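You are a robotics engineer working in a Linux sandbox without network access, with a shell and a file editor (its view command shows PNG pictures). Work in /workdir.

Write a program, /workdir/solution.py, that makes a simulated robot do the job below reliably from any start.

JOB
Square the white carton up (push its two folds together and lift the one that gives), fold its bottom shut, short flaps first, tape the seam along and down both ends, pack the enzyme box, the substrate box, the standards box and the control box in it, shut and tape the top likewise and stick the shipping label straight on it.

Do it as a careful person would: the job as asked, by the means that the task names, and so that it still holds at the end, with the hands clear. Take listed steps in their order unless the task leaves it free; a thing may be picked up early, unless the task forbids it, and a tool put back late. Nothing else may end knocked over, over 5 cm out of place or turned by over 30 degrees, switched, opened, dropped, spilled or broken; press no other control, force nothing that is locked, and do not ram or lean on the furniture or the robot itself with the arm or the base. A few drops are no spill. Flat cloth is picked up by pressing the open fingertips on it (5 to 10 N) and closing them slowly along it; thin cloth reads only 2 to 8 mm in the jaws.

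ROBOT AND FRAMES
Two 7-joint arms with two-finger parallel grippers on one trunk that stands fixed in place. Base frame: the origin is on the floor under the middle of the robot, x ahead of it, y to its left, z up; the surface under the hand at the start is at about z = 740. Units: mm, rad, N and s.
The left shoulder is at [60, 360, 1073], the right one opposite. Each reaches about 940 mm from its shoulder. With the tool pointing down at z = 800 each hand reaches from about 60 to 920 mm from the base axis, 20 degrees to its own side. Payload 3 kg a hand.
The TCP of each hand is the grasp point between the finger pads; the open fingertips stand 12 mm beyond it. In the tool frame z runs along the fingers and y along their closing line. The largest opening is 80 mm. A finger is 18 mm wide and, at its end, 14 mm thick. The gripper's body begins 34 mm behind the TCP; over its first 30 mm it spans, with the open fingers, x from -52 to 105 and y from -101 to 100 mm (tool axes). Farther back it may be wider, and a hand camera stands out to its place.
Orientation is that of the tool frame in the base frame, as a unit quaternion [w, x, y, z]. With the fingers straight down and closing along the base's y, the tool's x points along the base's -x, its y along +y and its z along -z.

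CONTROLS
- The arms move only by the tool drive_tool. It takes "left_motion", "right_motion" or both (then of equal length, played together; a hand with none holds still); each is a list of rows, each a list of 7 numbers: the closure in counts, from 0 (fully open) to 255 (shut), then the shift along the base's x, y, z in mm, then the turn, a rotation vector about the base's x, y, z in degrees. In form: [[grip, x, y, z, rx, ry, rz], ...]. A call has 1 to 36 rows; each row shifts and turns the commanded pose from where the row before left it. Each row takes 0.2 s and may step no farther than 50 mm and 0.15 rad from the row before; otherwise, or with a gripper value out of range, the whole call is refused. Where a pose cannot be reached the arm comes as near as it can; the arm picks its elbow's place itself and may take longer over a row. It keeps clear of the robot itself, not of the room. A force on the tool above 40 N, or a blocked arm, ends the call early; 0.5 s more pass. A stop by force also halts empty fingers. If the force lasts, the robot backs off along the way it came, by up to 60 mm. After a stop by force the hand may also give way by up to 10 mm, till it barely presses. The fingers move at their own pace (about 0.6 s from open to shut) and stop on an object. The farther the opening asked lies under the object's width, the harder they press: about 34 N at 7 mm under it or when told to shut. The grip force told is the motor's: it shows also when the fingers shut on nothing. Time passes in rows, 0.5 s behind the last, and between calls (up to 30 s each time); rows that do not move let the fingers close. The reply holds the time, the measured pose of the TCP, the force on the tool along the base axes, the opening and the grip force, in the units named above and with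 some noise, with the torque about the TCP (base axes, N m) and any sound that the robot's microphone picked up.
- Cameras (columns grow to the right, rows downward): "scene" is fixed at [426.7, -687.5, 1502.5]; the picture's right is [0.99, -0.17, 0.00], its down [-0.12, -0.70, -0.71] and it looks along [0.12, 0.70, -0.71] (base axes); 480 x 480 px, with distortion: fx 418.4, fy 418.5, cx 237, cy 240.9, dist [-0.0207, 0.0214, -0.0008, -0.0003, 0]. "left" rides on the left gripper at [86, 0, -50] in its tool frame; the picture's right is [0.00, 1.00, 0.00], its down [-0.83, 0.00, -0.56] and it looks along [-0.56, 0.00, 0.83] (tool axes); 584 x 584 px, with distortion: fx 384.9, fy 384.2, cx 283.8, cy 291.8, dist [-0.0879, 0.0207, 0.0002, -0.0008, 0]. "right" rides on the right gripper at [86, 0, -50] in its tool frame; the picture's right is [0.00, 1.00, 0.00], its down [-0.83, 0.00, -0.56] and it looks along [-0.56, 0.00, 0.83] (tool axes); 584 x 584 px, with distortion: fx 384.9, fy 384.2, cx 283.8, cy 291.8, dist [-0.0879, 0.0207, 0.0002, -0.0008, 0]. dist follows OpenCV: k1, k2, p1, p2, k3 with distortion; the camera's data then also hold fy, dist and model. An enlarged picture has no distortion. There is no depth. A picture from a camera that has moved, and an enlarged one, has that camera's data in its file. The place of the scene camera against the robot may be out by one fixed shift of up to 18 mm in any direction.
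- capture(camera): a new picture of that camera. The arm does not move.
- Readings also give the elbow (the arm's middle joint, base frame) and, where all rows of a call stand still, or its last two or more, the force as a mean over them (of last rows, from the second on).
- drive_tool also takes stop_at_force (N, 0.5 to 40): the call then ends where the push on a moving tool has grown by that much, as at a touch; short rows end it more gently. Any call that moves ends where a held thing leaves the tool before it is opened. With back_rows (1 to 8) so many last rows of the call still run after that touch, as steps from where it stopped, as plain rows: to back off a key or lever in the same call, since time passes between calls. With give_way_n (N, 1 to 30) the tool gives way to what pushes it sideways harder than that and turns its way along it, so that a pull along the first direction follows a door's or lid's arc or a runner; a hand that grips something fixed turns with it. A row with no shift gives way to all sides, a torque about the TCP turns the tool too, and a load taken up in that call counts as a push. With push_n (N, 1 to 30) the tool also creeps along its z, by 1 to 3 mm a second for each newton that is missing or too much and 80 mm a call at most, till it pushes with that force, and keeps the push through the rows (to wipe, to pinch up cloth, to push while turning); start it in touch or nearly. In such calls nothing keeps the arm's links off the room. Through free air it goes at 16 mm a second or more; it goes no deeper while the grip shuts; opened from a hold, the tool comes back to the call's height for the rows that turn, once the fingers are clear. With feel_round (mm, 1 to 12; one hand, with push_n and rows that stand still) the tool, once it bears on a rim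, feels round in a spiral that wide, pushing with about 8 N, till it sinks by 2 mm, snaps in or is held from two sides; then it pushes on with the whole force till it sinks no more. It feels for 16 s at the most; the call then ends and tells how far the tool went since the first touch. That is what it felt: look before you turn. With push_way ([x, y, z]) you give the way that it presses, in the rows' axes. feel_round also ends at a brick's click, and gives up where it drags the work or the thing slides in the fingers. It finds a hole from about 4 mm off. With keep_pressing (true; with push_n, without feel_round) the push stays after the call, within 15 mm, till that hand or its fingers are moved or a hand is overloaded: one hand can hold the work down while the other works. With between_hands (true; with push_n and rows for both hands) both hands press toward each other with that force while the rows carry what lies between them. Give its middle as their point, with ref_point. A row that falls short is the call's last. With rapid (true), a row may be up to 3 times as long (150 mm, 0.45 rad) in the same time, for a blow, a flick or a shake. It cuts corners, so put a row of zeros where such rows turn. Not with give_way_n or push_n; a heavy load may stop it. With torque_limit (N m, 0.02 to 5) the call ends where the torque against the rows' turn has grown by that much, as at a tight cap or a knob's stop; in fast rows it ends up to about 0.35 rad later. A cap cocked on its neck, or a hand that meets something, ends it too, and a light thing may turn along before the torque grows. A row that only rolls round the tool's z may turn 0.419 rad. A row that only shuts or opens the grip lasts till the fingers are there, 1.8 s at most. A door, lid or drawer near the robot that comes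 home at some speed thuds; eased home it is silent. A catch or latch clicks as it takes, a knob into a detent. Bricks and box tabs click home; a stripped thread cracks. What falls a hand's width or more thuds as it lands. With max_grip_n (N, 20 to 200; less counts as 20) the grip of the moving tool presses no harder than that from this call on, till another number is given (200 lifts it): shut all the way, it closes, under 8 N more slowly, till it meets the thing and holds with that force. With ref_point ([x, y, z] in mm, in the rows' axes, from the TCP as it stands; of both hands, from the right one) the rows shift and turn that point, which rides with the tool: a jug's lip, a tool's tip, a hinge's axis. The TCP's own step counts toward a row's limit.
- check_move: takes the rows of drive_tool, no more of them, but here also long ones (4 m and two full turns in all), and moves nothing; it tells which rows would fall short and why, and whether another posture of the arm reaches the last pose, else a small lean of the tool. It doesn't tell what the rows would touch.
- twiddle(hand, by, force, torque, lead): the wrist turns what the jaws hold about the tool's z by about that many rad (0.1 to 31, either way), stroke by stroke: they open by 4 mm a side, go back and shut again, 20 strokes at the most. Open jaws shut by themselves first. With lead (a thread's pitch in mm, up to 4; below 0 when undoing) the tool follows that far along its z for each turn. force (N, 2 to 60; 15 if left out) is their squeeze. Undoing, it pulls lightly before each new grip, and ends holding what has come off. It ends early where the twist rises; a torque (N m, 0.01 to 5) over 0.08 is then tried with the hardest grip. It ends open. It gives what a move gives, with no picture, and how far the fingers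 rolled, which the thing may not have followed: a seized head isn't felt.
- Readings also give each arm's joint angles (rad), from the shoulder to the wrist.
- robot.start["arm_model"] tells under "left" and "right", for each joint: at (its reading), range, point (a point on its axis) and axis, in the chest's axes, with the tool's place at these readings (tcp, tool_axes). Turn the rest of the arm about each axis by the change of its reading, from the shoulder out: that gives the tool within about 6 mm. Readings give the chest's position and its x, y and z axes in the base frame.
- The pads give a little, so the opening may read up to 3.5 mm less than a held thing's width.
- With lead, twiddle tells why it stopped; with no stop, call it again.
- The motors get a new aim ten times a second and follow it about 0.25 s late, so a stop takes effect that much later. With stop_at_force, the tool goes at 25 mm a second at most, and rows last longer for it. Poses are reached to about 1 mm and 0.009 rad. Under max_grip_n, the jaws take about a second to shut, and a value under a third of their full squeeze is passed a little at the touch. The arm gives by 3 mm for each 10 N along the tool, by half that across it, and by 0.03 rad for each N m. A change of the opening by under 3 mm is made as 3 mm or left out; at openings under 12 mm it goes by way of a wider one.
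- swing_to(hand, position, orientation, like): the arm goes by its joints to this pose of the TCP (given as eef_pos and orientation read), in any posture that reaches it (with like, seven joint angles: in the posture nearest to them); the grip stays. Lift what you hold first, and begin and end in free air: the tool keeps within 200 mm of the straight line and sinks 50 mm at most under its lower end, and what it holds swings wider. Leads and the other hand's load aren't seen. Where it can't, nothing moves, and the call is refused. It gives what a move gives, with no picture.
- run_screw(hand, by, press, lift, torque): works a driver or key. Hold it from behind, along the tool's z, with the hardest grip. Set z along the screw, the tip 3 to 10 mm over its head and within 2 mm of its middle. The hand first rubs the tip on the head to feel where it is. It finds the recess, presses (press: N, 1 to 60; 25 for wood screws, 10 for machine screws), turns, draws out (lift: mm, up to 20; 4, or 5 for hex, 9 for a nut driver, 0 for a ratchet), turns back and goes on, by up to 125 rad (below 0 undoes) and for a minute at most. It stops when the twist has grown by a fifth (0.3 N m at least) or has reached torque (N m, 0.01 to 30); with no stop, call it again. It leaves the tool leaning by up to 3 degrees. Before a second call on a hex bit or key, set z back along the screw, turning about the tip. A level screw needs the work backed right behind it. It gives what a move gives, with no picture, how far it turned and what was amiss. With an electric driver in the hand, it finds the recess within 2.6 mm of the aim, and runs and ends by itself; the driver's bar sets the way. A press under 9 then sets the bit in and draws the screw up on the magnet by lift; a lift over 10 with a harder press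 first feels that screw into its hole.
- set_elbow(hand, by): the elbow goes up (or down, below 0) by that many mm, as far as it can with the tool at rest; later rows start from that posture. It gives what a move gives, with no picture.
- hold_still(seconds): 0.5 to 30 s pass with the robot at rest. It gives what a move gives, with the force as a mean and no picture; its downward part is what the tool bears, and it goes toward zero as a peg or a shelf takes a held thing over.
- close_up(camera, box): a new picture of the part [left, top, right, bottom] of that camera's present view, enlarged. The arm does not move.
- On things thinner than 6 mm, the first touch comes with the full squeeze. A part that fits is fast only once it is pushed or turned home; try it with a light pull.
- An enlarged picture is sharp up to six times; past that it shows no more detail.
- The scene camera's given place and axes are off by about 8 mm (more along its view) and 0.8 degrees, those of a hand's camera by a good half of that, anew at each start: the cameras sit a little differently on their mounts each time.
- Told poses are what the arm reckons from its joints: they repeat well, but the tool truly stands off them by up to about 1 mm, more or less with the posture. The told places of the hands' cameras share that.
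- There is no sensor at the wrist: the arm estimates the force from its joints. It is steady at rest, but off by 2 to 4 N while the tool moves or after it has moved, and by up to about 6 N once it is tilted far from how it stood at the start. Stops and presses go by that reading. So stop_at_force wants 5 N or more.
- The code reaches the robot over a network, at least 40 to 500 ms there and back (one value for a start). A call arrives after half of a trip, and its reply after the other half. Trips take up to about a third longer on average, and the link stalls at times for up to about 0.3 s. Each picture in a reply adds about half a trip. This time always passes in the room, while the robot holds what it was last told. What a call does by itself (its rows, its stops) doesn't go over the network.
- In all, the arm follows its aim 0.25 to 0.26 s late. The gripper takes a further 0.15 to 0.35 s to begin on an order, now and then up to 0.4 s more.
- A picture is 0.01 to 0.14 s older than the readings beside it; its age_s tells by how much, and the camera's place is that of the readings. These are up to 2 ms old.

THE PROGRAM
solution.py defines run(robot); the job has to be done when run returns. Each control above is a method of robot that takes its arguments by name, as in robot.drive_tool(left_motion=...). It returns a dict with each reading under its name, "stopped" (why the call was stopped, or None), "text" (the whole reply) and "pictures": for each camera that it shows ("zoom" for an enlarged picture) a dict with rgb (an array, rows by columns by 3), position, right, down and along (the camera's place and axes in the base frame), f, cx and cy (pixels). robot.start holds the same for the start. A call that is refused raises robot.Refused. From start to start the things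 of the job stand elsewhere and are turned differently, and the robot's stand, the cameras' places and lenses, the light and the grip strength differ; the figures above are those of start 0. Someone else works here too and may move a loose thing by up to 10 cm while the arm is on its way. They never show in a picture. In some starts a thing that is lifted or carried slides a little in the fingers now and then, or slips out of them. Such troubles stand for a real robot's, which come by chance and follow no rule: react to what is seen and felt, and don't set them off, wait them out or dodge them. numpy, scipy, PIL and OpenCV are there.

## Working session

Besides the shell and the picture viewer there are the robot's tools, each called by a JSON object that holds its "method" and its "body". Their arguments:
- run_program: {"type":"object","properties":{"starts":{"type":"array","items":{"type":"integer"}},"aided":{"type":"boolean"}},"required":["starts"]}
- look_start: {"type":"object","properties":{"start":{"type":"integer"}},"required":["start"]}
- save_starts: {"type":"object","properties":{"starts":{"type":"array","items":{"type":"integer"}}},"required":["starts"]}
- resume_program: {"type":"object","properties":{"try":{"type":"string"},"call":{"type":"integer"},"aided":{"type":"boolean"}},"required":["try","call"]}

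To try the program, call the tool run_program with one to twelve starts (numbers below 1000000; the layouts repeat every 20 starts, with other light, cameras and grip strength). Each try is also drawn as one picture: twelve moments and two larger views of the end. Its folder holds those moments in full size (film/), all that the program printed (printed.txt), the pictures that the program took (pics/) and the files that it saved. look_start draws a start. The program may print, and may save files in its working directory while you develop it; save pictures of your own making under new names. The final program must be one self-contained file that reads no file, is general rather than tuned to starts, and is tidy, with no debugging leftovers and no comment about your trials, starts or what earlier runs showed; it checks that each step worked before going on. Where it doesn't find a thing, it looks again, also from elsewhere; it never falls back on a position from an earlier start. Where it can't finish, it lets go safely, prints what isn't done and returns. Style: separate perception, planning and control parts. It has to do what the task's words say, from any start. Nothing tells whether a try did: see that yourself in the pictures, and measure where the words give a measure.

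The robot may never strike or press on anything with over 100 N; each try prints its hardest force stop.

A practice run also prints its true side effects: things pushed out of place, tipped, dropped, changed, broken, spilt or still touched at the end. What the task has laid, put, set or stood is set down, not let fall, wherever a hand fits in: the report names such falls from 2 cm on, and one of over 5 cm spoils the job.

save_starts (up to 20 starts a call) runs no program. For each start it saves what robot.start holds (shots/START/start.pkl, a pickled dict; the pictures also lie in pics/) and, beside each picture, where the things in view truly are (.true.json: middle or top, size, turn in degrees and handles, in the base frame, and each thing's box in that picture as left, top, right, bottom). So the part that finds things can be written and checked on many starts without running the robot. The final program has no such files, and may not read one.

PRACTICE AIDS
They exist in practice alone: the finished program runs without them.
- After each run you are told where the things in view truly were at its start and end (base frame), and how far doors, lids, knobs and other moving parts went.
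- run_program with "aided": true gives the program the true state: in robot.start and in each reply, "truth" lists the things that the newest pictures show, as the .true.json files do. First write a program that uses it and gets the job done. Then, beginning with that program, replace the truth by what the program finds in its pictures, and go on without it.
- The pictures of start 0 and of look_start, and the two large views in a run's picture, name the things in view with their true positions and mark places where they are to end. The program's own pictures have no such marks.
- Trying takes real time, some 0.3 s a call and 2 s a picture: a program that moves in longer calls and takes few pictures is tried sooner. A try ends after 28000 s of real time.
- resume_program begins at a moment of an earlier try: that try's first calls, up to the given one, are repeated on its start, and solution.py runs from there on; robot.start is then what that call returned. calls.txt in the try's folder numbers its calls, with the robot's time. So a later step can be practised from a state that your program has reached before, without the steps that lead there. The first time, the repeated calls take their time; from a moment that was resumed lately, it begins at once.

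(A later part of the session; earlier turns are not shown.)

```bash
cd /workdir && cat src/plan.py
```

```text
# ======================================================================================
# Planning
# ======================================================================================

Pose = namedtuple("Pose", "p R opening", defaults=(None, None, None))   # None: as it is
DOWN = frame(-Z, Y)
HAND_ON_GUN = DOWN @ rot(Y, 20)
LABEL_ACROSS = 43.0     # the label goes on the middle of the left flap
PAD = 12.0      # the fingertips stand this far beyond the TCP

# Per box: its row (0 is the near one), where its middle and the TCP go across the carton, and
# how far the hand leans so that its camera clears the wall.
Berth = namedtuple("Berth", "row across tcp_across lean")
BERTHS = {"enzyme": Berth(0, -23, 0, 22), "substrate": Berth(0, 39, 26, 33),
          "standards": Berth(1, -25, 0, 22), "control": Berth(1, 48, 30, 35)}


def shifted(pose, shift):
    return pose._replace(p=pose.p + shift)


def opened(pose, opening):
    return pose._replace(opening=opening)


def leaning(out, angle):
    """Fingers down with the camera on the side `out`, the hand leaning that way."""
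    return frame(-Z * cos(angle) - out * sin(angle), np.cross(-Z, out))


def touching(point, R, tool_point, opening=None):
    """The pose that brings a point of the tool to a point of the room."""
    return Pose(point - R @ vec(tool_point), R, opening)


def fingertips_on(point, normal, R, opening):
    """The pose in which the rounded fingertips just touch a surface."""
    return touching(point + 5 * normal, R, (-4, 0, 7), opening)


def press_pose(point, out, lean, opening):
    """Fingertips on a level surface."""
    return touching(point + 5 * Z, leaning(out, lean), (4, 0, 7), opening)


def viewing(eye, target, out=None):
    """The pose from which the hand's camera at `eye` looks at `target`, fingers out of the way."""
    look = unit(vec(target) - vec(eye))
    out = unit(-look * (1, 1, 0)) if out is None else out
    R = frame(look, np.cross(-Z, out)) @ rot(Y, CAMERA_TILT)
    return touching(vec(eye), R, CAMERA_IN_TOOL, 80)


def survey_poses():
    """Pairs of poses that show the whole table to both cameras from well different sides."""
    views = [((470, 330, 1290), (610, 330, 740), 0), ((520, 130, 1270), (600, 20, 740), -60),
             ((600, 400, 1170), (680, 100, 780), -105), ((420, 330, 1130), (720, 170, 780), 35),
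             ((540, 440, 1290), (680, 470, 740), 15)]

    def view(index, side):
        eye, target, yaw = views[index]
        mirror = vec(1, side, 1)
        return viewing(mirror * eye, mirror * target, rot(Z, yaw * side) @ -X)

    return [(view(i, 1), view(j, -1)) for i, j in ((0, 1), (3, 2), (2, 0), (1, 3), (4, 4))]


def carton_view_poses(middle, other=False):
    """The left camera over the left side, the right one over the far right corner; or else both
    from higher up and nearer the robot."""
    foot = vec(max(middle[0], 520), middle[1], TABLE_Z)
    eyes = ((-130, 200, 500), (20, -280, 500)) if other else ((-80, 270, 410), (170, -240, 410))
    return {hand: viewing(foot + eye, middle) for hand, eye in zip(HANDS, eyes)}


def end_view_poses(carton):
    """The left camera on the near wall, the right one on the far wall."""
    return {"left": viewing(carton.lid(-235, 170, 190), carton.lid(-60, 0, -30)),
            "right": viewing(carton.lid(225, -210, 200), carton.lid(60, 0, -30))}


def inside_view_pose(carton):
    return viewing(carton.at(0, 45, 390), carton.at(), carton.across)


@dataclass
class Workplace:
    """Where on the table the steps are done, clear of the leaflet and of the gun."""
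    table: Table
    gun: Place

    @property
    def free_from(self):
        return self.gun.at(*GUN_ROLL)[1] + GUN_ROLL_RADIUS

    @property
    def standing(self):
        y, foot = max(self.free_from + 250, 60), self.table.leaflet_foot
        back = min(foot.at(0, y + aside - foot.y)[0] for aside in (-100, 30))
        return Place(max(self.table.front + 137, np.clip(back - 250, 460, 520)), y, 0)

    @property
    def lying(self):
        return Place(max(self.table.front + 140, 520), self.free_from + 382, 0)

    @property
    def slots(self):
        """Where the boxes wait, clear of the work and turned as the packing hand needs them."""
        first = max(380, self.table.front + 50)
        return [Place(first + 84 * i, self.table.left - 52, 100) for i in range(len(BOX_SIZES))]


def footprint_gap(place, half_sizes, box):
    """The gap between a rectangle on the table and a box."""
    grid = np.linspace(-0.5, 0.5, 9)
    points = box.to_base([(u * box.size[0], v * box.size[1], 0) for u in grid for v in grid])
    beyond = np.abs(place.to_own(points)[:, :2]) - half_sizes
    return np.min(np.linalg.norm(np.maximum(beyond, 0), axis=1) + np.minimum(beyond.max(1), 0))


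def room_for(name, place, boxes):
    """The room left round a box and the fingers that hold it, were it put at this place."""
    length, width, _ = boxes[name].size
    return min(footprint_gap(place, half_sizes, box)
               for other, box in boxes.items() if other != name
               for half_sizes in ((length / 2, width / 2), (9, width / 2 + 24)))


def next_parking_move(workplace, boxes):
    """The next box to move and where to; None once each lies in a slot."""
    def lies_in(box, slot):
        return box.near(slot, 8, 10, 180)

    waiting = [n for n, b in boxes.items() if not any(lies_in(b, s) for s in workplace.slots)]
    if not waiting:
        return None
    waiting.sort(key=lambda name: -boxes[name].y)
    for name in waiting:
        free = [slot for slot in workplace.slots if room_for(name, slot, boxes) > 4]
        if free:
            return name, min(free, key=lambda slot: abs(slot.x - boxes[name].x))
    aside = [replace(slot, y=slot.y - shift) for slot in workplace.slots for shift in (100, 140)]
    return waiting[0], max(aside, key=lambda place: room_for(waiting[0], place, boxes))


def forward_pull(workplace, tube, boxes, name):
    """How a box has to be slid before the hand fits between it and what stands at the back of
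    the table; None if it needn't be."""
    box = boxes[name]
    ahead = np.abs(vec(cos(box.yaw), sin(box.yaw)))
    limit = workplace.table.front + 495
    if box.y < workplace.table.left - 230:
        limit = min(limit, max(workplace.table.front + 425, box.x + ahead @ box.size[:2] / 2 + 55))
    excess = box.x + ahead @ (18, 101) - limit
    if excess <= 0:
        return None

    def room(pull):
        moved = replace(box, x=box.x + pull[0], y=box.y + pull[1])
        flat = Place(*tube.at(0, -85)[:2], tube.yaw)
        return min(25 - abs(pull[1]) / 100, room_for(name, moved, boxes),
                   footprint_gap(flat, (136, 205), moved))

    return max((vec(-1, aside, 0) * (excess + 6) for aside in np.linspace(-1, 1, 5)), key=room)


def box_grasp(place, size, floor=0.0):
    """Straight from above and across the box, with the wrist well within its range."""
    middle = heading(place.at() - SHOULDER["left"]) + 40
    yaw = middle + wrap(place.yaw - middle, 180)
    return Pose(place.at(up=floor + size[2] - 5), rot(Z, yaw) @ DOWN, size[1] + 20)


def laying_down_path(box):
    """For a box on its end: the grasp, and the way on which it comes to lie on the same spot."""
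    height, width, length = box.size
    end = Pose(box.at(up=height / 2 + 7) - box.leftwards * (length / 2 - 12), leaning(box.leftwards, -32))
    grasp = Pose(box.at(up=length - 12) + 6 * box.leftwards, leaning(box.leftwards, 40), width + 22)
    return grasp, [Pose(grasp.p + 8 * Z), shifted(end, 25 * Z), end]


def packing_grasp(box, berth):
    """Leaning and off the box's middle, as the hand has to stand in the carton."""
    point = box.at(up=box.size[2] - 2) + box.leftwards * (berth.tcp_across - berth.across)
    return Pose(point, leaning(box.leftwards, -berth.lean), box.size[1] + 22)


def packing_pose(carton, size, berth):
    """Where the box is let go. The hand fits only into the carton's middle, so the near row is
    set down on an edge, leaning outwards, and settles as the fingers open."""
    _, width, height = size
    R = leaning(carton.across, -berth.lean)
    if berth.row == 1:
        return Pose(carton.at(6, berth.tcp_across, 2 + height), R)
    tip = rot(carton.across, 25)
    edge = carton.at(-21, berth.tcp_across, 4.5)
    return Pose(edge + tip @ (Z * (height - 2) - carton.along * width / 2), tip @ R)


def nudging_path(carton, name):
    """Finger moves inside the carton that make room for the next box."""
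    def pose(along, across, up, lean, opening):
        return Pose(carton.at(along, across, up), leaning(carton.across, -lean), opening)

    def push_outwards(across, lean, widest):
        return ([pose(4, across, 75, lean, 0)] * 3
                + [pose(4, across, 40, lean, w) for w in (0, *range(15, widest + 1, 10), widest, 30)]
                + [pose(4, across, 75, lean, 30)])

    if name == "enzyme":
        aside = [(36, 75, 36), (36, 75, 36), (36, 40, 36), (-2, 40, 19), (8, 40, 24), (8, 75, 24)]
        return push_outwards(0, 20, 45) + [pose(-6, *numbers, 70) for numbers in aside]
    return push_outwards(34, 36, 65) if name == "substrate" else []


def dragging_poses(tube, up):
    """Both hands' fingertips on the flat carton."""
    R = rot(Z, tube.yaw) @ DOWN
    return [Pose(tube.at(35, across, PAD + up), R, 60) for across in (50, -220)]


def fold_stop_pose(tube, corner, gap=0.0):
    """The left fingertips against the fold that stays on the table."""
    risen = np.clip((corner - 30) / 50, 0, 1)
    point = tube.at(0, np.interp(corner, (2, 45, 88), (119, 122, 126)) + gap, 8) + tube.wall_direction(corner) * 38 * risen
    return touching(point, leaning(tube.across, 39 * risen), (-9, 0, 6), 50)


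def fold_lift_pose(tube, corner, gap=0.0):
    """The right hand with the edge of one pad in the crease of the fold that gives; a flat pad
    would have no lever on it. Towards square its other fingertip comes down on the upper wall."""
    R = rot(tube.along, np.interp(corner, (20, 60), (12, 9))) @ frame(-Z, tube.across)
    push = np.interp(corner, (2, 45, 88), (3.5, 1, -2)) - gap
    point = (tube.at(0, push - 120, np.interp(corner, (30, 70), (CARD + 0.5, -3)))
             + tube.wall_direction(corner) * 170)
    return touching(point, R, (0, -40, PAD), 80)


def upper_wall_pose(tube, corner, up):
    """That other fingertip on the upper wall."""
    R = rot(tube.along, np.interp(corner, (95, 110), (9, 0))) @ frame(-Z, tube.across)
    point = tube.at(0, -43, 2 * CARD + up) + tube.wall_direction(corner) * 170
    return touching(point, R, (0, 40, PAD), 80)


def standing_up_path(tube, goal):
    """Holding the upper bottom flap: roll the carton onto its top, then turn and slide it."""
    R = rot(Z, 5) @ frame(tube.along, -Z)
    edge = tube.at(135, -170 * cos(tube.corner), 1)
    arm = -255 * tube.along + 174 * Z
    path = [Pose(edge - tube.along * 200 * sin(a) + rot(tube.across, a) @ arm,
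                 rot(tube.across, a) @ R) for a in range(0, 91, 3)]
    middle, stood = edge - tube.along * 112, path[-1]
    for share in np.linspace(0, 1, 25):
        turn = rot(Z, share * (goal.yaw - tube.yaw - 90))
        path.append(Pose(middle + share * (goal.at(up=1) - middle) + turn @ (stood.p - middle),
                         turn @ stood.R))
    return path


def spreading_pose(carton, side, angle, reach=68.0, gap=0.0):
    """Fingertips inside the long flap on this side (1 left, -1 right)."""
    out = carton.across * side
    direction, outer = flap_axes(out, angle)
    point = carton.at(0, side * HALF_WIDTH, carton.rim) + direction * reach - outer * (CARD / 2 + gap)
    return touching(point, leaning(out, 10), (8, 0, 9), 60)


def near_flap_opening_pose(carton, angle, reach=68.0, gap=0.0):
    """The back of the shut right hand's finger inside the near flap."""
    direction, outer = flap_axes(-carton.along, angle)
    R = leaning(-carton.across, 8)
    point = carton.at(-HALF_LENGTH, -15, carton.rim - CARD) + direction * reach - outer * (CARD / 2 + gap)
    return touching(point, R, (0, -14 * np.sign(R[:, 1] @ carton.along), PAD), 0)


def long_flap_pose(carton, side, along, angle, gap=0.0):
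    """Fingertips outside the long flap on this side."""
    out = carton.across * side
    direction, outer = flap_axes(out, angle)
    point = (carton.at(along, side * HALF_WIDTH, carton.rim) + outer * (CARD / 2 + gap)
             + direction * np.interp(angle, (-45, 90), (75, 52)))
    return fingertips_on(point, outer, leaning(out, np.interp(angle, (-45, 60), (65, 35))), 70)


def short_flap_pose(carton, end, angle, reach=50.0, gap=0.0):
    """The inner finger of an open hand outside the short flap at this end (1 far, -1 near)."""
    out = carton.along * end
    direction, outer = flap_axes(out, angle)
    R = leaning(carton.across * end, -8)
    inner = -np.sign(R[:, 1] @ out)
    hinge = carton.at(end * HALF_LENGTH, 0, carton.rim - CARD) + outer * (CARD / 2 + gap)
    if angle < 90:
        point = hinge + direction * (reach + 14) + outer * np.interp(angle, (0, 15), (5, 0))
        if angle < 0:       # the flap leans out, so its edge bears on the finger's back
            point = hinge + direction * FLAP + out * 5 + (reach + 14 - FLAP) * Z
        return touching(point, R, (-9, inner * 54, PAD), 80)
    reach = min(reach, 36 / max(-cos(angle), 1e-3))     # keeps the hand's body over the rim
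    return touching(hinge + direction * reach, R, (-9, inner * 40, PAD), 80)


def holding_down_path(carton):
    """One finger on each long flap, closing in as they go down so that the carton isn't shoved."""
    return [press_pose(carton.lid(-75, 0, 65 * cos(angle)), -carton.along, 15,
                       2 * (HALF_WIDTH - 65 * sin(min(angle + 4, 90)))) for angle in (*range(48, 95, 2), 95.5)]


def squeezing_pose(carton, side, middle, roll, gap, turn=0.0):
    """Fingertips on a long wall of the carton, which is rolled about the line between them."""
    out, droop, yaw = carton.across * side, 20 * cos(roll), rot(Z, turn)
    R = rot(carton.across, roll) @ leaning(out, 90 - droop)
    reach = HALF_WIDTH + CARD / 2 + 5 + gap + 4 * abs(sin(droop))
    return touching(middle + yaw @ out * reach, yaw @ R, (0, 0, 7), 80)


def turning_poses(carton, up):
    """Both hands' fingertips on opposite corners of the shut carton."""
    return [press_pose(carton.lid(75 * side, 58 * side, up), rot(Z, 50) @ carton.along * side, 0, 10)
            for side in (1, -1)]


def gun_grasp(gun):
    return Pose(gun.at(*GUN_GRIP), rot(Z, gun.yaw) @ HAND_ON_GUN, 60)


def gun_raising_path(gun):
    """Stands the gun up on its roller before lifting it; held flat, it would pivot in the pads."""
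    grip, lying = gun.at(*GUN_GRIP[:2]), rot(Z, gun.yaw)
    spin = Rotation.from_matrix(frame(-Y, X) @ lying.T).as_rotvec()
    rims = vec([GUN_ROLLER + (12 * cos(a), 12 * sin(a), up) for a in range(0, 360, 15) for up in (-29, 25)])
    path = []
    for share in np.linspace(0, 1, 31):
        R = Rotation.from_rotvec(spin * share).as_matrix() @ lying
        height = np.interp(share, (0.8, 1), (0, 25)) - ((rims - GUN_GRIP) @ R[2]).min()
        path.append(Pose(grip + height * Z, R @ HAND_ON_GUN))
    return path


def gun_twist(widening):
    """How far the handle stands askew between the pads, from how much it has forced them open."""
    angles = np.arange(30.0)
    return np.interp(widening, GUN_HANDLE_WIDTH * (1 / cos(angles) - 1) + 18 * sin(angles) / cos(angles), angles)


def taping_pose(carton, along, up, lean=0.0, twist=0.0):
    """The gun's roller over the seam, its upright handle leaning towards the robot."""
    def leant(angle):
        return rot(carton.across, -angle) @ frame(-carton.across, carton.along)

    grip = carton.lid(along, 0, up) - leant(lean) @ (GUN_ROLLER - GUN_GRIP)
    return Pose(grip, leant(lean + twist) @ HAND_ON_GUN)


@dataclass
class LabelGrip:
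    """How the right hand pinches the label's free end: with its camera on the left (side 1) or
    on the right, and swung round the closing line so that the arm has room."""
    side: int
    swing: float

    @classmethod
    def suited_to(cls, label):
        end = label.at(-LABEL_LENGTH / 2)
        side = 1 if wrap(label.yaw - heading(end - SHOULDER["right"])) > 8 else -1
        return cls(side, np.interp(level_distance(end, SHOULDER["right"]), (350, 500), (36, 25)))

    def plane(self, direction, pitch):
        return frame(direction * cos(pitch) - Z * sin(pitch), self.side * Z)

    def pose(self, point, direction, pitch, back=0.0):
        """The TCP `back` behind the point, the pinched end sloping down along `direction`."""
        plane = self.plane(direction, pitch)
        return Pose(point - plane[:, 2] * back, plane @ rot(Y, self.swing))

    @property
    def carton_yaw(self):
        """How the carton has to stand for the wrist to lay the label as it took it."""
        return 80 if self.side > 0 else 0

    def over(self, carton, along, up, pitch):
        return self.pose(carton.lid(along, LABEL_ACROSS, up), carton.along, pitch)

    def pressing_pose(self, carton, along, up):
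        """The left fingertips on the label, the hand leaning away from the right one."""
        out = carton.along if self.side > 0 else rot(Z, 40) @ carton.along
        return press_pose(carton.lid(along, LABEL_ACROSS, up), out, 24, 10)
```

```bash
cd /workdir && sed -n 1,330p src/job.py
```

```text
class Job:
    """The steps of the job. Each looks first, so it can be begun again after a Trouble."""

    def __init__(self, robot):
        self.arms = Arms(robot)
        self.mounts = {hand: np.zeros(6) for hand in HANDS}
        self.workplace = self.tube = self.carton = self.gun = self.label = None
        self.boxes = {}
        self.station = None         # of the gun's roller on the carton
        self.gun_rest = None        # where the gun was taken up, while it is in the hand

    # ---- looking ----

    def look(self, **poses):
        self.arms.travel(**poses)
        return [View(self.arms.picture(hand), self.mounts[hand]) for hand in poses]

    def look_over_table(self):
        self.arms.rise(*HANDS)
        views = [view for left, right in survey_poses() for view in self.look(left=left, right=right)]
        self.arms.rest(*HANDS)
        return views

    def look_round(self, middle, find):
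        """Finds the carton in both hands' views, from other places if the first don't show it."""
        self.arms.rise(*HANDS)
        views = self.look(**carton_view_poses(middle))
        self.arms.untwist()
        try:
            return find(views)
        except NotSeen:
            return find(self.look(**carton_view_poses(middle, other=True)))

    def track(self, place, hover, find):
        """Looks closely where a thing last was and follows it if it has been moved. If it isn't
        there, the whole table is searched."""
        table = self.workplace.table
        for _ in range(4):
            def nearby(points):
                return table.holds(points) & (np.linalg.norm(place.to_own(points)[..., :2], axis=-1) < 170)

            try:
                found = find(self.look(**hover(place)), nearby)
                if found.near(place, 30, 181):
                    return found
            except NotSeen:
                found = find(self.look_over_table(), table.holds)
            place = found
        raise Trouble("a thing isn't found where it seemed to be")

    def locate_tube(self, **expected):
        tube = self.tube = replace(self.tube, **expected)
        middle = tube.at() + 85 * tube.wall_direction(tube.corner)
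        self.tube = self.look_round(middle, lambda views: find_tube(views, tube))
        return self.tube

    def locate_carton(self, **expected):
        carton = self.carton = replace(self.carton, **expected)
        self.carton = self.look_round(carton.lid(up=-20), lambda views: find_carton(views, carton))
        return self.carton

    def find_loose_box(self, name, views, allowed):
        def beside_gun(points):
            return allowed(points) & (abs(self.gun.to_own(points)[..., :2]) > (200, 110)).any(-1)

        return find_box(views, name, beside_gun)

    def locate_box(self, name, R=None):
        def hover(box):
            return {"left": Pose(box.at(up=165), box_grasp(box, box.size).R if R is None else R, 80)}

        self.boxes[name] = self.track(self.boxes[name], hover, partial(self.find_loose_box, name))
        return self.boxes[name]

    def locate_gun(self):
        self.arms.rest("right")
        self.gun = self.track(self.gun, lambda gun: {"right": opened(shifted(gun_grasp(gun), 220 * Z), 80)}, find_gun)
        return self.gun

    def locate_label(self):
        def hover(label):
            top = label.at(up=FEEDER_HEIGHT)
            return {"right": viewing(top + (-90, 0, 260), top)}

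        self.arms.rest(*HANDS)
        self.label = self.track(self.label, hover, find_label)
        return self.label

    def survey(self):
        views = self.look_over_table()
        self.mounts = fit_mounts([views[0::2], views[1::2]])
        views = [view.remounted(self.mounts[hand]) for view, hand in zip(views, itertools.cycle(HANDS))]
        table = find_table(views)
        self.gun = find_gun(views, table.holds)
        self.workplace = Workplace(table, self.gun)
        self.tube = search_tube(views, table)
        self.label = find_label(views, table.holds)
        self.boxes = {name: self.find_loose_box(name, views, table.holds) for name in BOX_SIZES}

    # ---- making room ----

    def grip_box(self, name, grasp):
        arms = self.arms
        arms.reach(left=shifted(grasp, 50 * Z))
        arms.move_one("left", grasp, gentle=True)
        arms.set_opening("left", 0)
        if abs(arms.width("left") + 1.5 - self.boxes[name].size[1]) > 4:
            raise Trouble(f"the {name} box isn't in the fingers")

    def slide_box(self, name, pull):
        arms, box = self.arms, self.boxes[name]
        on_top = Pose(box.at(up=box.size[2] + PAD), DOWN, 0)
        arms.reach(left=shifted(on_top, 115 * Z))
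        arms.move_one("left", shifted(on_top, 10 * Z), step=25)
        arms.move_one("left", shifted(on_top, -2 * Z), Pose(), shifted(on_top, pull - 2 * Z), step=3)
        self.note("slid")
        arms.shift("left", 115 * Z)
        self.boxes[name] = replace(box, x=box.x + pull[0], y=box.y + pull[1])

    def park_boxes(self):
        arms = self.arms
        while move := next_parking_move(self.workplace, self.boxes):
            name, slot = move
            box = self.locate_box(name)
            pull = forward_pull(self.workplace, self.tube, self.boxes, name)
            if pull is not None:
                self.slide_box(name, pull)
                box = self.locate_box(name)
            grasp, goal = box_grasp(box, box.size), box_grasp(slot, box.size)
            self.grip_box(name, grasp)
            arms.move_one("left", Pose(grasp.p + 55 * Z), Pose(goal.p + 55 * Z, goal.R), step=25)
            arms.move_one("left", Pose(goal.p + 10 * Z), Pose(goal.p + Z), Pose(), step=15)
            arms.set_opening("left", goal.opening)
            arms.shift("left", 130 * Z)
            self.boxes[name] = Box(slot.x, slot.y, slot.yaw, box.size)

    def lay_down(self, name):
        arms, box = self.arms, self.boxes[name]
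        grasp, path = laying_down_path(box)
        self.grip_box(name, grasp)
        arms.move_one("left", *path, Pose(), step=6)
        self.note("laid down")
        arms.set_opening("left", grasp.opening)
        arms.shift("left", 130 * Z)
        self.boxes[name] = replace(box, size=BOX_SIZES[name])

    def ready_box(self, name):
        """Finds the box, and brings it back into line if it has been moved or has fallen."""
        for _ in range(4):
            box = self.locate_box(name, leaning(rot(Z, 15) @ Y, -10))
            if not any(box.near(slot, 15, 15, 180) for slot in self.workplace.slots):
                self.park_boxes()
            elif box.on_end:
                self.lay_down(name)
            else:
                return box
        raise Trouble(f"the {name} box doesn't lie ready")

    # ---- setting the carton up ----

    def drag_flat(self, tube, goal):
        arms = self.arms
        left, right = dragging_poses(tube, 110)
        arms.reach(left=left, right=right)
        arms.move_both([dragging_poses(tube, 20)], step=25)
        arms.move_both([dragging_poses(tube, 8)], step=3)
        self.note("drag")
        off_gun = replace(tube, y=max(tube.y + 15, goal.y))
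        arms.move_both([dragging_poses(Place(*numbers), 8) for numbers in np.linspace(
            (off_gun.x, off_gun.y, off_gun.yaw), (goal.x, goal.y, goal.yaw), 16)], step=12)
        arms.move_both([dragging_poses(goal, 8), dragging_poses(goal, 40)], step=15)

    def square_up(self):
        arms, goal = self.arms, self.workplace.lying
        for _ in range(3):
            tube = self.locate_tube()
            if tube.near(goal, 12, 4):
                break
            self.drag_flat(tube, goal)
            self.tube = Tube(goal.x, goal.y, goal.yaw)
        else:
            raise Trouble("the flat carton doesn't lie where there is room")

        def at_folds(corner, gap=0.0):
            return fold_stop_pose(tube, corner, gap), fold_lift_pose(tube, corner, gap)

        left, right = at_folds(2, 14)
        arms.reach(left=shifted(left, 110 * Z), right=shifted(right, 110 * Z))
        arms.move_both([(shifted(left, 8 * Z), shifted(right, 8 * Z))], step=15)
        arms.move_both([(left, right)], step=2)
        self.note("down")
        arms.move_both([at_folds(2)], step=2)
        arms.move_both([at_folds(corner) for corner in (8, 14, 20, 30, 45, 60, 70, 80, 88)], step=6, turn=3)
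        arms.move_one("right", upper_wall_pose(tube, 88, -3), step=2)
        self.note("press")
        arms.move_one("left", Pose(arms.aim["left"].p + 20 * tube.across + 50 * Z),
                      Pose(tube.at(0, 300, 280), leaning(tube.across, 0)), step=20)
        # The creases spring back, so they are bent as far past square and held there.
        over = [upper_wall_pose(tube, corner, -3) for corner in np.linspace(88, 134, 20)]
        arms.move_one("right", *over)
        arms.wait(20)
        self.note("over")
        arms.move_one("right", *over[::-1])
        arms.shift("right", 20 * Z, step=5)
        if abs(self.locate_tube(corner=90).corner - 90) > 12:
            raise Trouble("the carton doesn't stand square")

    def stand_bottom_up(self):
        arms, tube, goal = self.arms, self.tube, self.workplace.standing
        if tube.y > goal.y + 20:        # the right wrist needs room beside the left shoulder
            arms.rest("right")
            behind = fold_stop_pose(tube, 90, 20)
            arms.reach(left=shifted(behind, 180 * Z))
            arms.move_one("left", behind, step=20)
            self.tube = replace(tube, y=goal.y, yaw=0)
            arms.move_one("left", fold_stop_pose(self.tube, 90), fold_stop_pose(self.tube, 90, 30), step=8)
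            tube = self.locate_tube()
        path = standing_up_path(tube, goal)
        arms.rest(*HANDS)
        ahead = opened(shifted(path[0], -50 * tube.along), 40)
        arms.move_one("right", Pose(ahead.p + 130 * Z), exact=False)
        arms.reach(right=shifted(ahead, 70 * Z))
        arms.move_one("right", ahead, path[0], Pose(), step=15)
        arms.set_opening("right", 0)
        self.note("pinch")
        arms.move_one("right", *path)
        self.note("stood")
        arms.set_opening("right", 40)
        self.carton = Carton(goal.x, goal.y, goal.yaw, RIM_BOTTOM_UP)

    # ---- folding ----

    def spread_long_flaps(self):
        arms, carton = self.arms, self.carton

        def both(*numbers):
            return [spreading_pose(carton, side, *numbers) for side in (1, -1)]

        left, right = both(0, 140, -60)
        arms.reach(left=left, right=right)
        arms.move_both([both(0, 118, 18), both(0, 68, 18)], step=15)
        arms.move_both([both(angle) for angle in (*range(0, -86, -5), -85, -85, -85, -85)])
        self.note("spread")
        arms.move_both([both(angle) for angle in range(-80, -29, -10)] + [both(-30, 160)])
        carton = self.locate_carton(left=-46, right=-46)
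        if max(carton.left, carton.right) > -30:
            raise Trouble("the long flaps don't stay spread")

    def open_near_flap(self):
        """Bends it out of the packing arm's way, while the other hand holds the far flap."""
        arms, carton = self.arms, self.carton
        pinch = Pose(carton.at(HALF_LENGTH, 15, carton.rim + 68), leaning(carton.across, 8), 40)
        above = shifted(pinch, 50 * Z), near_flap_opening_pose(carton, 0, 115, 8)
        aside = shifted(above[0], 170 * carton.across), shifted(above[1], -170 * carton.across)
        arms.move_both([aside], exact=False)
        arms.reach(left=above[0], right=above[1])
        arms.move_both([(pinch, near_flap_opening_pose(carton, 0, 68, 8))], step=12)
        arms.set_opening("left", 0)
        angles = (*range(0, -76, -5), *[-75] * 5, -60, -45, -30)
        arms.move_one("right", *(near_flap_opening_pose(carton, angle) for angle in angles))
        self.note("near flap")
        arms.set_opening("left", 40)
        arms.move_both([above, aside], exact=False)
        if self.locate_carton(near_flap=-40).near_flap > -25:
            raise Trouble("the near flap doesn't stay open")

    def fold_short_flaps(self, near_angle):
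        """Bends them far in and holds them there, so that they spring back only to about level."""
        arms, carton = self.arms, self.carton
        lag = min(carton.near_flap, 0)

        def both(angle, *numbers):
            return (short_flap_pose(carton, 1, angle, *numbers),
                    short_flap_pose(carton, -1, min(angle + lag * np.interp(angle, (0, 90), (1, 0)), near_angle), *numbers))

        left, right = both(0, 110, 10)
        arms.move_both([(shifted(left, 170 * carton.across), shifted(right, -170 * carton.across))], exact=False)
        arms.reach(left=left, right=right)
        arms.move_both([both(0, 50, 10), both(0, 50, 2)], step=12)
        arms.move_both([both(angle) for angle in range(5, 156, 5)])
        arms.wait(6)
        self.note("short")
        arms.move_both([both(angle) for angle in range(150, 84, -10)])
        left, right = (shifted(pose, 120 * Z) for pose in both(90))
        arms.move_both([(left, right), (shifted(left, 200 * carton.across), shifted(right, -200 * carton.across))],
                       exact=False)
        carton = self.locate_carton(near_flap=0.6 * near_angle, far_flap=90)
        if min(carton.near_flap, carton.far_flap) < 55:
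            raise Trouble("the short flaps don't stay folded")

    def approach_long_flaps(self, along, **sides):
        carton = self.carton
        outside = {hand: long_flap_pose(carton, side, along, -48, 35) for hand, side in sides.items()}
        self.arms.reach(**{hand: shifted(pose, 120 * Z + 15 * sides[hand] * carton.across)
                           for hand, pose in outside.items()})
        self.arms.move(step=15, **{hand: [shifted(pose, 12 * sides[hand] * carton.across),
                                          long_flap_pose(carton, sides[hand], along, -48, 8)]
                                   for hand, pose in outside.items()})

    def turn_long_flaps(self, along, angles, **sides):
        self.arms.move(**{hand: [long_flap_pose(self.carton, side, along, angle) for angle in angles]
                          for hand, side in sides.items()})

    def fold_long_flaps(self):
        arms, carton = self.arms, self.carton
        shutting, along = range(-45, 91, 3), 0
        if carton.rim == RIM_BOTTOM_UP:
            self.approach_long_flaps(along, left=1, right=-1)
            self.turn_long_flaps(along, shutting, left=1, right=-1)
        else:
            # The near flap stands up too far to be passed, so it is held down for the first.
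            along = -62
            holding = Pose(carton.lid(-90, -40, PAD - CARD), leaning(-carton.across, 0), 50)
            arms.reach(right=shifted(holding, 110 * Z))
            arms.move_one("right", shifted(holding, 25 * Z), shifted(holding, 4 * Z), step=15)
            arms.move_one("right", shifted(holding, -7 * Z), step=2)
            self.note("rim")
            self.approach_long_flaps(along, left=1)
            self.turn_long_flaps(along, shutting, left=1)
            arms.shift("right", 15 * Z, step=5)
            arms.move_one("right", shifted(holding, 120 * Z), shifted(holding, 120 * Z - 150 * carton.across))
            self.approach_long_flaps(along, right=-1)
            self.turn_long_flaps(along, shutting, right=-1)
        arms.wait(6)
        self.note("long")
        self.turn_long_flaps(along, range(90, 30, -5), left=1, right=-1)
        arms.move_both([[Pose(arms.aim[hand].p + 70 * Z + 150 * side * carton.across)
                         for hand, side in zip(HANDS, (1, -1))]], exact=False)
        carton = self.locate_carton(left=53, right=53)
```

```bash
cd /workdir && sed -n 331,600p src/job.py; cat src/aid.py src/extra.py
```

```text
        if min(carton.left, carton.right) < 35:
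            raise Trouble("the long flaps don't stay folded")

    # ---- taping ----

    def take_gun(self):
        arms = self.arms
        grasp = gun_grasp(self.locate_gun())
        arms.reach(right=shifted(grasp, 40 * Z))
        arms.move_one("right", grasp, Pose(), step=8)
        arms.set_opening("right", 0)
        if abs(arms.width("right") - 21.5) > 4:
            raise Trouble("the tape gun isn't in the fingers")
        self.gun_rest = self.workplace.gun
        arms.move_one("right", *gun_raising_path(self.gun))
        self.note("raised")

    def put_gun_back(self):
        arms, path = self.arms, gun_raising_path(self.gun_rest)[::-1]
        above = path[0]
        arms.move_one("right", Pose(vec(*above.p[:2], max(arms.aim["right"].p[2], above.p[2])), above.R),
                      step=30, exact=False)
        arms.reach(right=above)
        arms.move_one("right", *path, step=10, turn=4.5)
        self.note("laid")
        arms.set_opening("right", 60)
        self.gun_rest = None

    def roll(self, *stations, **options):
        """Leads the roller through stations of (along, up, lean, twist), turning about it."""
        path = []
        for station in stations:
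            station = np.pad(vec(station), (0, 4 - len(station)))
            count = int(abs(station[2] - self.station[2]) / 3) + 2
            path += [taping_pose(self.carton, *s) for s in np.linspace(self.station, station, count)[1:]]
            self.station = station
        self.arms.move_one("right", *path, **options)

    def bear_on(self, station_at, normal, force):
        """Goes deeper by the millimetre till the roller presses with this force; returns how deep."""
        unloaded = self.arms.force("right")
        for depth in range(1, 20):
            self.roll(station_at(depth))
            if (self.arms.force("right") - unloaded) @ normal > force:
                return depth
        raise Trouble("the roller doesn't meet the carton")

    def hold_flaps_down(self):
        arms, path = self.arms, holding_down_path(self.carton)
        arms.reach(left=shifted(path[0], 45 * Z))
        arms.move_one("left", *path, step=10)
        view = self.look(right=carton_view_poses(self.carton.lid(up=-20))["right"])
        self.carton = find_carton(view, replace(self.carton, left=90, right=90))

    def tape_far_end(self):
        """Up the far wall. The handle yields in the pads, so the hand keeps closing in."""
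        arms, carton = self.arms, self.carton
        self.station = vec(145, 50, 0, 0)
        behind = taping_pose(carton, *self.station)
        arms.move_one("right", Pose(vec(*arms.aim["right"].p[:2], behind.p[2])), step=30, exact=False)
        arms.reach(right=behind)
        self.roll((142, -TAIL), step=20)
        self.note("free")
        self.roll((124, -TAIL), (118, -4), step=3)
        self.note("up")
        self.roll((118, 17), step=3)
        self.note("edge")

    def tape_along(self, unstrained):
        """Along the seam, the left hand moving out of the way once the tape holds the flaps."""
        arms, carton = self.arms, self.carton
        start = 118 - 3.2 * gun_twist(arms.width("right") - unstrained)
        self.roll((start, 17, -10), step=4, turn=3)
        up = 16 - self.bear_on(lambda depth: (start, 16 - depth, -10), Z, 7.5)
        self.note(f"top {up}")
        self.roll((45, up - 0.5, -10), step=8)
        self.note("top")
        arms.shift("left", 30 * Z, step=5)
        arms.shift("left", 10 * Z + 230 * carton.across, step=25, exact=False)
        self.roll((-113, up - 0.5, -8), (-113, up - 0.5, -8), (-119, up + 7, -8), step=8)
        self.note("end")

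    def tape_near_end(self, unstrained):
        """Over the edge with the handle upright, down the wall with it level, and tilted to cut."""
        arms, carton = self.arms, self.carton
        self.roll((-130, 15, 5), (-139, 9, 25), (-142, 6, 80), step=4, turn=3)
        arms.take_aim_from_readings("right")
        astride_tape = press_pose(carton.lid(60), -carton.along, 0, 80)
        arms.move_one("left", shifted(astride_tape, 30 * Z + 230 * carton.across), exact=False)
        arms.reach(left=shifted(astride_tape, 20 * Z))
        arms.move_one("left", shifted(astride_tape, -6 * Z), step=4)
        twist = gun_twist(arms.width("right") - unstrained)
        self.roll((-140, -9, 80, twist), step=4)
        self.note("round")
        wall = self.bear_on(lambda depth: (depth - 139, -9, 80, twist), -carton.along, 6) - 139
        self.note(f"wall {wall}")
        self.roll((wall + 1.5, -TAIL, 80, twist), step=3)
        self.note("near wall")
        twist = gun_twist(arms.width("right") - unstrained)
        self.roll((wall - 2, -TAIL, 50, twist), turn=3)
        arms.sounds = ""
        for lean in range(44, 28, -3):
            self.roll(*[(wall - 2, -TAIL, lean, twist)] * 2, turn=1.5)
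            if "snap" in arms.sounds:
                break
        self.note(f"cut {lean}")
        self.roll((-175, -TAIL, 40), step=8)

    def tape_seam(self):
        arms, carton = self.arms, self.locate_carton()
        self.hold_flaps_down()
        self.take_gun()
        unstrained = arms.width("right")
        self.tape_far_end()
        self.tape_along(unstrained)
        self.tape_near_end(unstrained)
        arms.shift("left", 20 * Z, step=5)
        arms.shift("left", 40 * Z + 200 * carton.across, exact=False)
        self.roll((-175, 60, 30), step=30, exact=False)
        self.put_gun_back()
        carton = self.locate_carton()
        if min(tape_cover(self.look(**end_view_poses(carton)), carton)) < 0.85:
            raise Trouble("the tape doesn't cover the seam and both ends")

    def open_carton(self):
        self.locate_carton()
        self.spread_long_flaps()
        if self.carton.rim == RIM_UPRIGHT:
            self.open_near_flap()

    def fold_bottom(self):
        self.fold_short_flaps(155)
        self.fold_long_flaps()

    def fold_top(self):
        self.fold_short_flaps(124)
        self.fold_long_flaps()

    def turn_over(self):
        arms, carton, goal = self.arms, self.carton, self.workplace.standing
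        start, end = carton.at(up=109), goal.at(up=80)
        high = (start + end) / 2 * (1, 1, 0) + (TABLE_Z + 185) * Z

        def both(middle, roll, gap):
            turn = (goal.yaw - carton.yaw) * roll / 180
            return [squeezing_pose(carton, side, middle, roll, gap, turn) for side in (1, -1)]

        left, right = both(start + 150 * Z, 0, 70)
        arms.rest(*HANDS)
        arms.reach(left=left, right=right)
        arms.move_both([both(start, 0, 25)], step=25)
        arms.move_both([both(start, 0, -3.5)], step=3)
        self.note("squeeze")
        way = np.transpose([start + 30 * Z, high, high, end + 25 * Z])
        arms.move_both([both(vec([np.interp(roll, (0, 40, 130, 180), part) for part in way]), roll, -3.5)
                        for roll in range(0, 181, 6)], step=15)
        arms.move_both([both(end - 0.5 * Z, 180, -3.5)] * 3 + [both(end, 180, 10)], step=4)
        arms.move_both([both(end + 30 * Z, 180, 60)]
                       + [both(end + 220 * Z, roll, 120) for roll in (180, 120, 60, 0)], exact=False)
        self.carton = Carton(goal.x, goal.y, goal.yaw, RIM_UPRIGHT)

    # ---- packing ----

    def pack(self, name):
        arms, berth, carton = self.arms, BERTHS[name], self.carton
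        arms.rest(*HANDS)
        box = self.ready_box(name)
        grasp = packing_grasp(box, berth)
        arms.reach(left=shifted(grasp, 150 * Z))
        self.grip_box(name, grasp)
        goal = packing_pose(carton, box.size, berth)
        entry = shifted(goal, 35 * Z + (5 if berth.row == 0 else -6) * carton.along)
        off_edge = grasp.p - 70 * box.leftwards
        arms.move_one("left", Pose(grasp.p + 6 * Z), Pose(off_edge + 20 * Z), step=12)
        arms.move_one("left", Pose(off_edge + 200 * Z), step=25)
        arms.reach(left=Pose(entry.p * (1, 1, 0) + (TABLE_Z + 240) * Z, goal.R))
        arms.move_one("left", entry, step=15)
        arms.move_one("left", shifted(goal, 22 * Z), goal, step=5)
        self.note("down")
        arms.set_opening("left", box.size[1] + (24 if berth.row == 0 else 12))
        arms.move_one("left", entry, *nudging_path(carton, name), step=8, turn=4)
        arms.shift("left", 180 * Z, step=25)
        self.boxes[name] = find_box(self.look(left=inside_view_pose(carton)), name, carton.holds, 5)
        self.locate_carton()

    # ---- labelling ----

    def turn_carton(self, goal):
        arms, carton = self.arms, self.carton
        left, right = turning_poses(carton, 40)
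        arms.rest(*HANDS)
        arms.move_both([(shifted(left, vec(0, 120, 100)), shifted(right, vec(0, -120, 100)))], exact=False)
        arms.reach(left=left, right=right)
        way = [Carton(*numbers) for numbers in np.linspace((carton.x, carton.y, carton.yaw), (goal.x, goal.y, goal.yaw), 25)]
        arms.move_both([turning_poses(place, -4) for place in way] + [turning_poses(way[-1], up) for up in (-4, 20)], step=8)
        self.carton = replace(carton, x=goal.x, y=goal.y, yaw=goal.yaw)

    def peel_label(self, grip):
        arms, label = self.arms, self.label
        edge = label.at(LABEL_OVERHANG - LABEL_LENGTH / 2, 0, FEEDER_HEIGHT)
        pinch = grip.pose(edge, label.along, 48, back=25)
        arms.move_one("right", Pose(vec(520, -420, TABLE_Z + 260), DOWN, 60), exact=False)
        arms.reach(right=shifted(pinch, 100 * Z))
        arms.move_one("right", shifted(pinch, 25 * Z - 8 * label.along), shifted(pinch, -8 * label.along), pinch, step=10)
        self.note("at label")
        arms.move_one("right", *(Pose(opening=w) for w in (45, 30, 20, 0, 0, 0)))
        self.note("pinched")
        arms.shift("right", 40 * Z - 12 * label.along, step=3)
        arms.shift("right", 110 * Z + 30 * label.along, step=10, exact=False)
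        self.note("peeled")

    def stick_label(self):
        arms, grip = self.arms, LabelGrip.suited_to(self.label)
        if abs(self.carton.yaw - grip.carton_yaw) > 15:
            self.turn_carton(replace(self.workplace.standing, yaw=grip.carton_yaw))
        carton = self.locate_carton()
        self.locate_label()
        self.peel_label(grip)
        arms.move_one("right", Pose(vec(580, arms.aim["right"].p[1] + 100, TABLE_Z + 300)),
                      grip.over(carton, -20, 170, 30), exact=False)
        arms.reach(right=grip.over(carton, -20, 100, 30))
        arms.wait(1)
        self.note("over")
        arms.move_one("right", *(grip.over(carton, *numbers) for numbers in ((-22, 84, 30), (-28, 76, 35), (-35, 66, 42))),
                      step=3, turn=2)
        self.note("draped")

        def press(along, up):
            return grip.pressing_pose(carton, along, up)

        arms.reach(left=shifted(press(90, 150), 100 * Y))
        arms.reach(left=press(75, 45))
        arms.move_one("left", press(47, 15), press(47, -3), Pose(), Pose(), step=4)
        self.note("pinned")
        arms.set_opening("right", 16)
        arms.shift("right", -45 * carton.along, step=3)
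        self.note("off")
        arms.shift("right", vec(0, -150, 100), exact=False)
        for along in (28, 10, -10, -28, -47):
            arms.shift("left", 18 * Z)
            arms.move_one("left", press(along, 15), press(along, -3), Pose(), step=5)
        self.note("pressed")
        arms.rest(*HANDS)
        if print_cover(self.look(**carton_view_poses(carton.lid())), carton, LABEL_ACROSS) < 0.05:
            raise Trouble("the label isn't on the carton")

    def let_go(self):
        """Sets down what the hands hold and takes them clear."""
        self.arms.rise(*HANDS)
        if self.gun_rest and self.arms.width("right") > 15:
            self.put_gun_back()
        self.arms.rest(*HANDS)

    def steps(self):
        return [("survey", self.survey), ("park", self.park_boxes), ("square", self.square_up),
                ("stand", self.stand_bottom_up), ("open1", self.open_carton), ("fold1", self.fold_bottom),
                ("tape1", self.tape_seam), ("flip", self.turn_over), ("open2", self.open_carton),
                *((name, lambda name=name: self.pack(name)) for name in BOX_SIZES),
                ("fold2", self.fold_top), ("tape2", self.tape_seam), ("label", self.stick_label)]


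# ---------------- development only ----------------
import pickle,base64,time
np.set_printoptions(precision=1,suppress=True,linewidth=200)
import builtins
OUT=open('log.txt','w')
def print(*a): builtins.print(*[str(x).replace('np.float64','').replace('np.float32','') for x in a],file=OUT,flush=True)
def say(*a): print(*a); builtins.print(*[str(x)[:130] for x in a])
TRUE={}; FIRST={}; FRESH=set(); LOG=[]; NCALL=[0]; PICS=[]
def soak(r,moved):
    if moved: FRESH.clear(); PICS.clear()
    for t in r.get('truth') or []: TRUE[t['name']]=t; FIRST.setdefault(t['name'],t); FRESH.add(t['name'])
_call=Arms.call
def call(s,control,**k):
    if control=='swing_to': print('  swing',NCALL[0]+1,k['hand'],np.round(s.readings[k['hand']+'_joint angles'],1).tolist())
    r=_call(s,control,**k); NCALL[0]+=1; soak(r,control not in('capture','swing_to'))
    if r.get('heard') and set(str(r['heard']).replace(',',' ').replace("'",' ').replace('[',' ').replace(']',' ').split())-{'rip'}: print('  heard',NCALL[0],str(r['heard'])[:60])
    for key in r:
        if 'out of reach' in key: h=key.split()[0]; d=np.linalg.norm(s.pose(h).p-s.aim[h].p); print('  short',NCALL[0],h,round(d),np.round(r[h+'_joint angles'],2).tolist())
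    return r
Arms.call=call
def true_gun(): t=TRUE['blue tape gun']; return Place(*t['centre'][:2],t['yaw'])
def true_label(): t=TRUE['shipping label']; return Place(*t['centre'][:2],t['yaw']+90)
def true_box(n):
    t=TRUE[n+' box']; L,W,H=BOX_SIZES[n]; h=t['foot_top_z'][1]-t['foot_top_z'][0]; size=min([(L,W,H),(L,H,W),(H,W,L)],key=lambda s:abs(s[2]-h))
    return Box(*t['centre'][:2],t['yaw'] if size[2]!=L else 102,size)
def true_tube():
    t=TRUE['white carton']; w=[n for n in('white carton left wall','white carton right wall') if n in FRESH]
    return Tube(*t['centre'][:2],t['yaw']+90,TRUE[w[0]]['now'] if w else 180-TRUE['white carton back wall']['now'])
def true_carton(g):
    up=g.rim==RIM_UPRIGHT; s=-1 if up else 1; own={'front':(0,HALF_WIDTH),'back':(0,-HALF_WIDTH),'left':(s*HALF_LENGTH,0),'right':(-s*HALF_LENGTH,0)}; P=[];Q=[]
    for n in FRESH:
        w=n.split()
        if n=='white carton': P.append(own['front']); Q.append(TRUE[n]['centre'][:2])
        elif w[0]=='white' and w[-1]=='wall': P.append(own[w[2]]); Q.append(TRUE[n]['centre'][:2])
        elif w[0]=='white' and w[-1]=='flap': P.append(own[w[2]]); Q.append(TRUE[n]['pivot'][:2])
    P=np.c_[np.array(P),np.zeros(len(P))]; Q=np.array(Q); P[:,0]+=P[:,1]*s*cos(true_tube().corner)
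    x=optimize.least_squares(lambda x:(Place(*x).to_base(P)[:,:2]-Q).ravel(),[g.x,g.y,g.yaw])
    if abs(x.fun).max()>2.5: print('TRUTH FIT',abs(x.fun).max())
    a=lambda n,d:TRUE[k]['now'] if (k:=f"white carton {n} {'top' if up else 'bottom'} flap") in FRESH else d
    return Carton(*x.x,g.rim,a('front',g.left),a('back',g.right),a('left' if up else 'right',g.near_flap),a('right' if up else 'left',g.far_flap))
def show(o): return ' '.join(f'{v:.1f}' if np.isscalar(v) else str(v) for v in vars(o).values()) if hasattr(o,'yaw') else str(o)
def note(s,tag):
    a=s.arms; snd=a.sounds.count('rip'); a.sounds=a.sounds.replace('rip','')
    print(' ',NCALL[0],tag,*[f"{h[0]}{a.force(h).round().astype(int)}w{a.width(h):.1f}q"+','.join(f'{v:.1f}' for v in a.readings[h+'_joint angles']) for h in HANDS],f'rip{snd}' if snd else '')
Job.note=note
JOB=[None]
def watch(nm,true):
    f=globals()[nm]
    def w(views,*a):
        e=dict(fn=nm,step=JOB[0].now,call=NCALL[0],eyes=[list(v.picture['position']) for v in views],args=[enc(x) for x in a if not callable(x)],mounts=JOB[0].mounts,true=None); LOG.append(e); STAT.clear()
        try: t=true(*a) if FRESH else None; e['true']=enc(t)
        except Exception as x: t=None
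        try: o=f(views,*a)
        except Trouble as x: say('  unseen',NCALL[0],nm,x,round(STAT.get('support',0),2)); raise
        e['got']=enc(o); d={k:v-getattr(t,k) for k,v in vars(o).items() if k not in('rim','size','skew')} if t else {}
        if nm=='find_box' and t: d['yaw']=wrap(d['yaw'],180); d['h']=o.size[2]-t.size[2]
        if nm=='find_carton' and min(o.left,o.right)>35: d.pop('near_flap',0); d.pop('far_flap',0)
        bad={k:round(float(v),1) for k,v in d.items() if abs(v)>{'x':3.5,'y':3.5,'yaw':2.5,'h':0}.get(k,6)}
        inside=f'{JOB[0].carton.to_own(o.at()).round()[:2]}' if nm=='find_box' and len(a)>2 else ''
        print(' ',NCALL[0],nm[5:],a[0] if nm=='find_box' else '',show(o),inside,'s%.2f'%STAT.get('support',0),STAT.get('box',''),bad or '')
        if bad and JOB[0].now!='survey': say('  off',NCALL[0],JOB[0].now,nm,bad)
        return o
    globals()[nm]=w
watch('find_tube',lambda g:true_tube()); watch('find_carton',true_carton); watch('find_box',lambda n,*a:true_box(n)); watch('find_gun',lambda a:true_gun()); watch('find_label',lambda a:true_label())
for nm in('tape_cover','print_cover'):
    def w(*a,_f=globals()[nm],_n=nm): o=_f(*a); say(' ',_n,NCALL[0],np.round(o,2).tolist()); return o
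    globals()[nm]=w
def enc(o):
    if hasattr(o,'__dataclass_fields__'): return ('@',type(o).__name__,{k:enc(v) for k,v in vars(o).items()})
    return {k:enc(v) for k,v in o.items()} if isinstance(o,dict) else o
def dec(o):
    if isinstance(o,tuple) and len(o) and isinstance(o[0],str) and o[0]=='@': return globals()[o[1]](**dec(o[2]))
    return {k:dec(v) for k,v in o.items()} if isinstance(o,dict) else o
def state(j): return enc({k:v for k,v in vars(j).items() if k not in('arms','views','gun_rest')})
def run(robot):
    soak(robot.start,True); j=JOB[0]=Job(robot); steps=j.steps(); names=[n for n,_ in steps]; marks={}
    if FROM:
        d=pickle.loads(base64.b64decode(FROM[1])); vars(j).update(dec(d['state'])); NCALL[0]=d['call']; TRUE.update(d['true']); steps=steps[names.index(FROM[0]):]
    try:
        for n,f in steps:
            j.now=n; j.arms.wait(.5); marks[n]=dict(call=NCALL[0],state=state(j),true=dict(TRUE)); print(n,NCALL[0],j.arms.readings['time'])
            if n==UPTO: break
            for k in range(3):
                try: f(); break
                except Trouble as t:
                    if k==2 or not any(w in str(t) for w in('in the fingers','left the tool','as much as was asked')): raise
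                    say('AGAIN',n,NCALL[0],t); j.let_go()
        if 'shipping label' in FRESH and j.carton and not UPTO: t=TRUE['shipping label']; say('label',j.carton.to_own(vec(t['centre'])),t['yaw']+90-j.carton.yaw,t['foot_top_z'])
    except Trouble as t:
        say('TROUBLE',n,NCALL[0],t); j.note(''); [j.arms.picture(c) for c in('scene','left','right')]
    finally:
        pickle.dump(dict(marks=marks,log=LOG),open('log.pkl','wb'))

def note2(s,tag):
    note(s,tag)
    if s.now=='label' and tag not in('at label',):
        for c in('right','left') if tag not in('pinched','peeled') else('right',): s.arms.picture(c)
        if 'shipping label' in FRESH:
            t=TRUE['shipping label']; P=s.arms.pose('right'); print('      label',s.carton.to_own(vec(t['centre'])),round(t['yaw']+90-s.carton.yaw,1),t['tilt'],t['foot_top_z'],t['size'],'in tool',(vec(t['centre'])-P.p)@P.R)
Job.note=note2
```

```bash
cd /workdir && ./b && python3 tmp/smoke.py | tail -3; ls runs | tail -3; df -h . | tail -1
```

```text
smoke ok 485
068_start12
069_start2
069_start3
/dev/vda        252G  2.2G   79G   3% /
```

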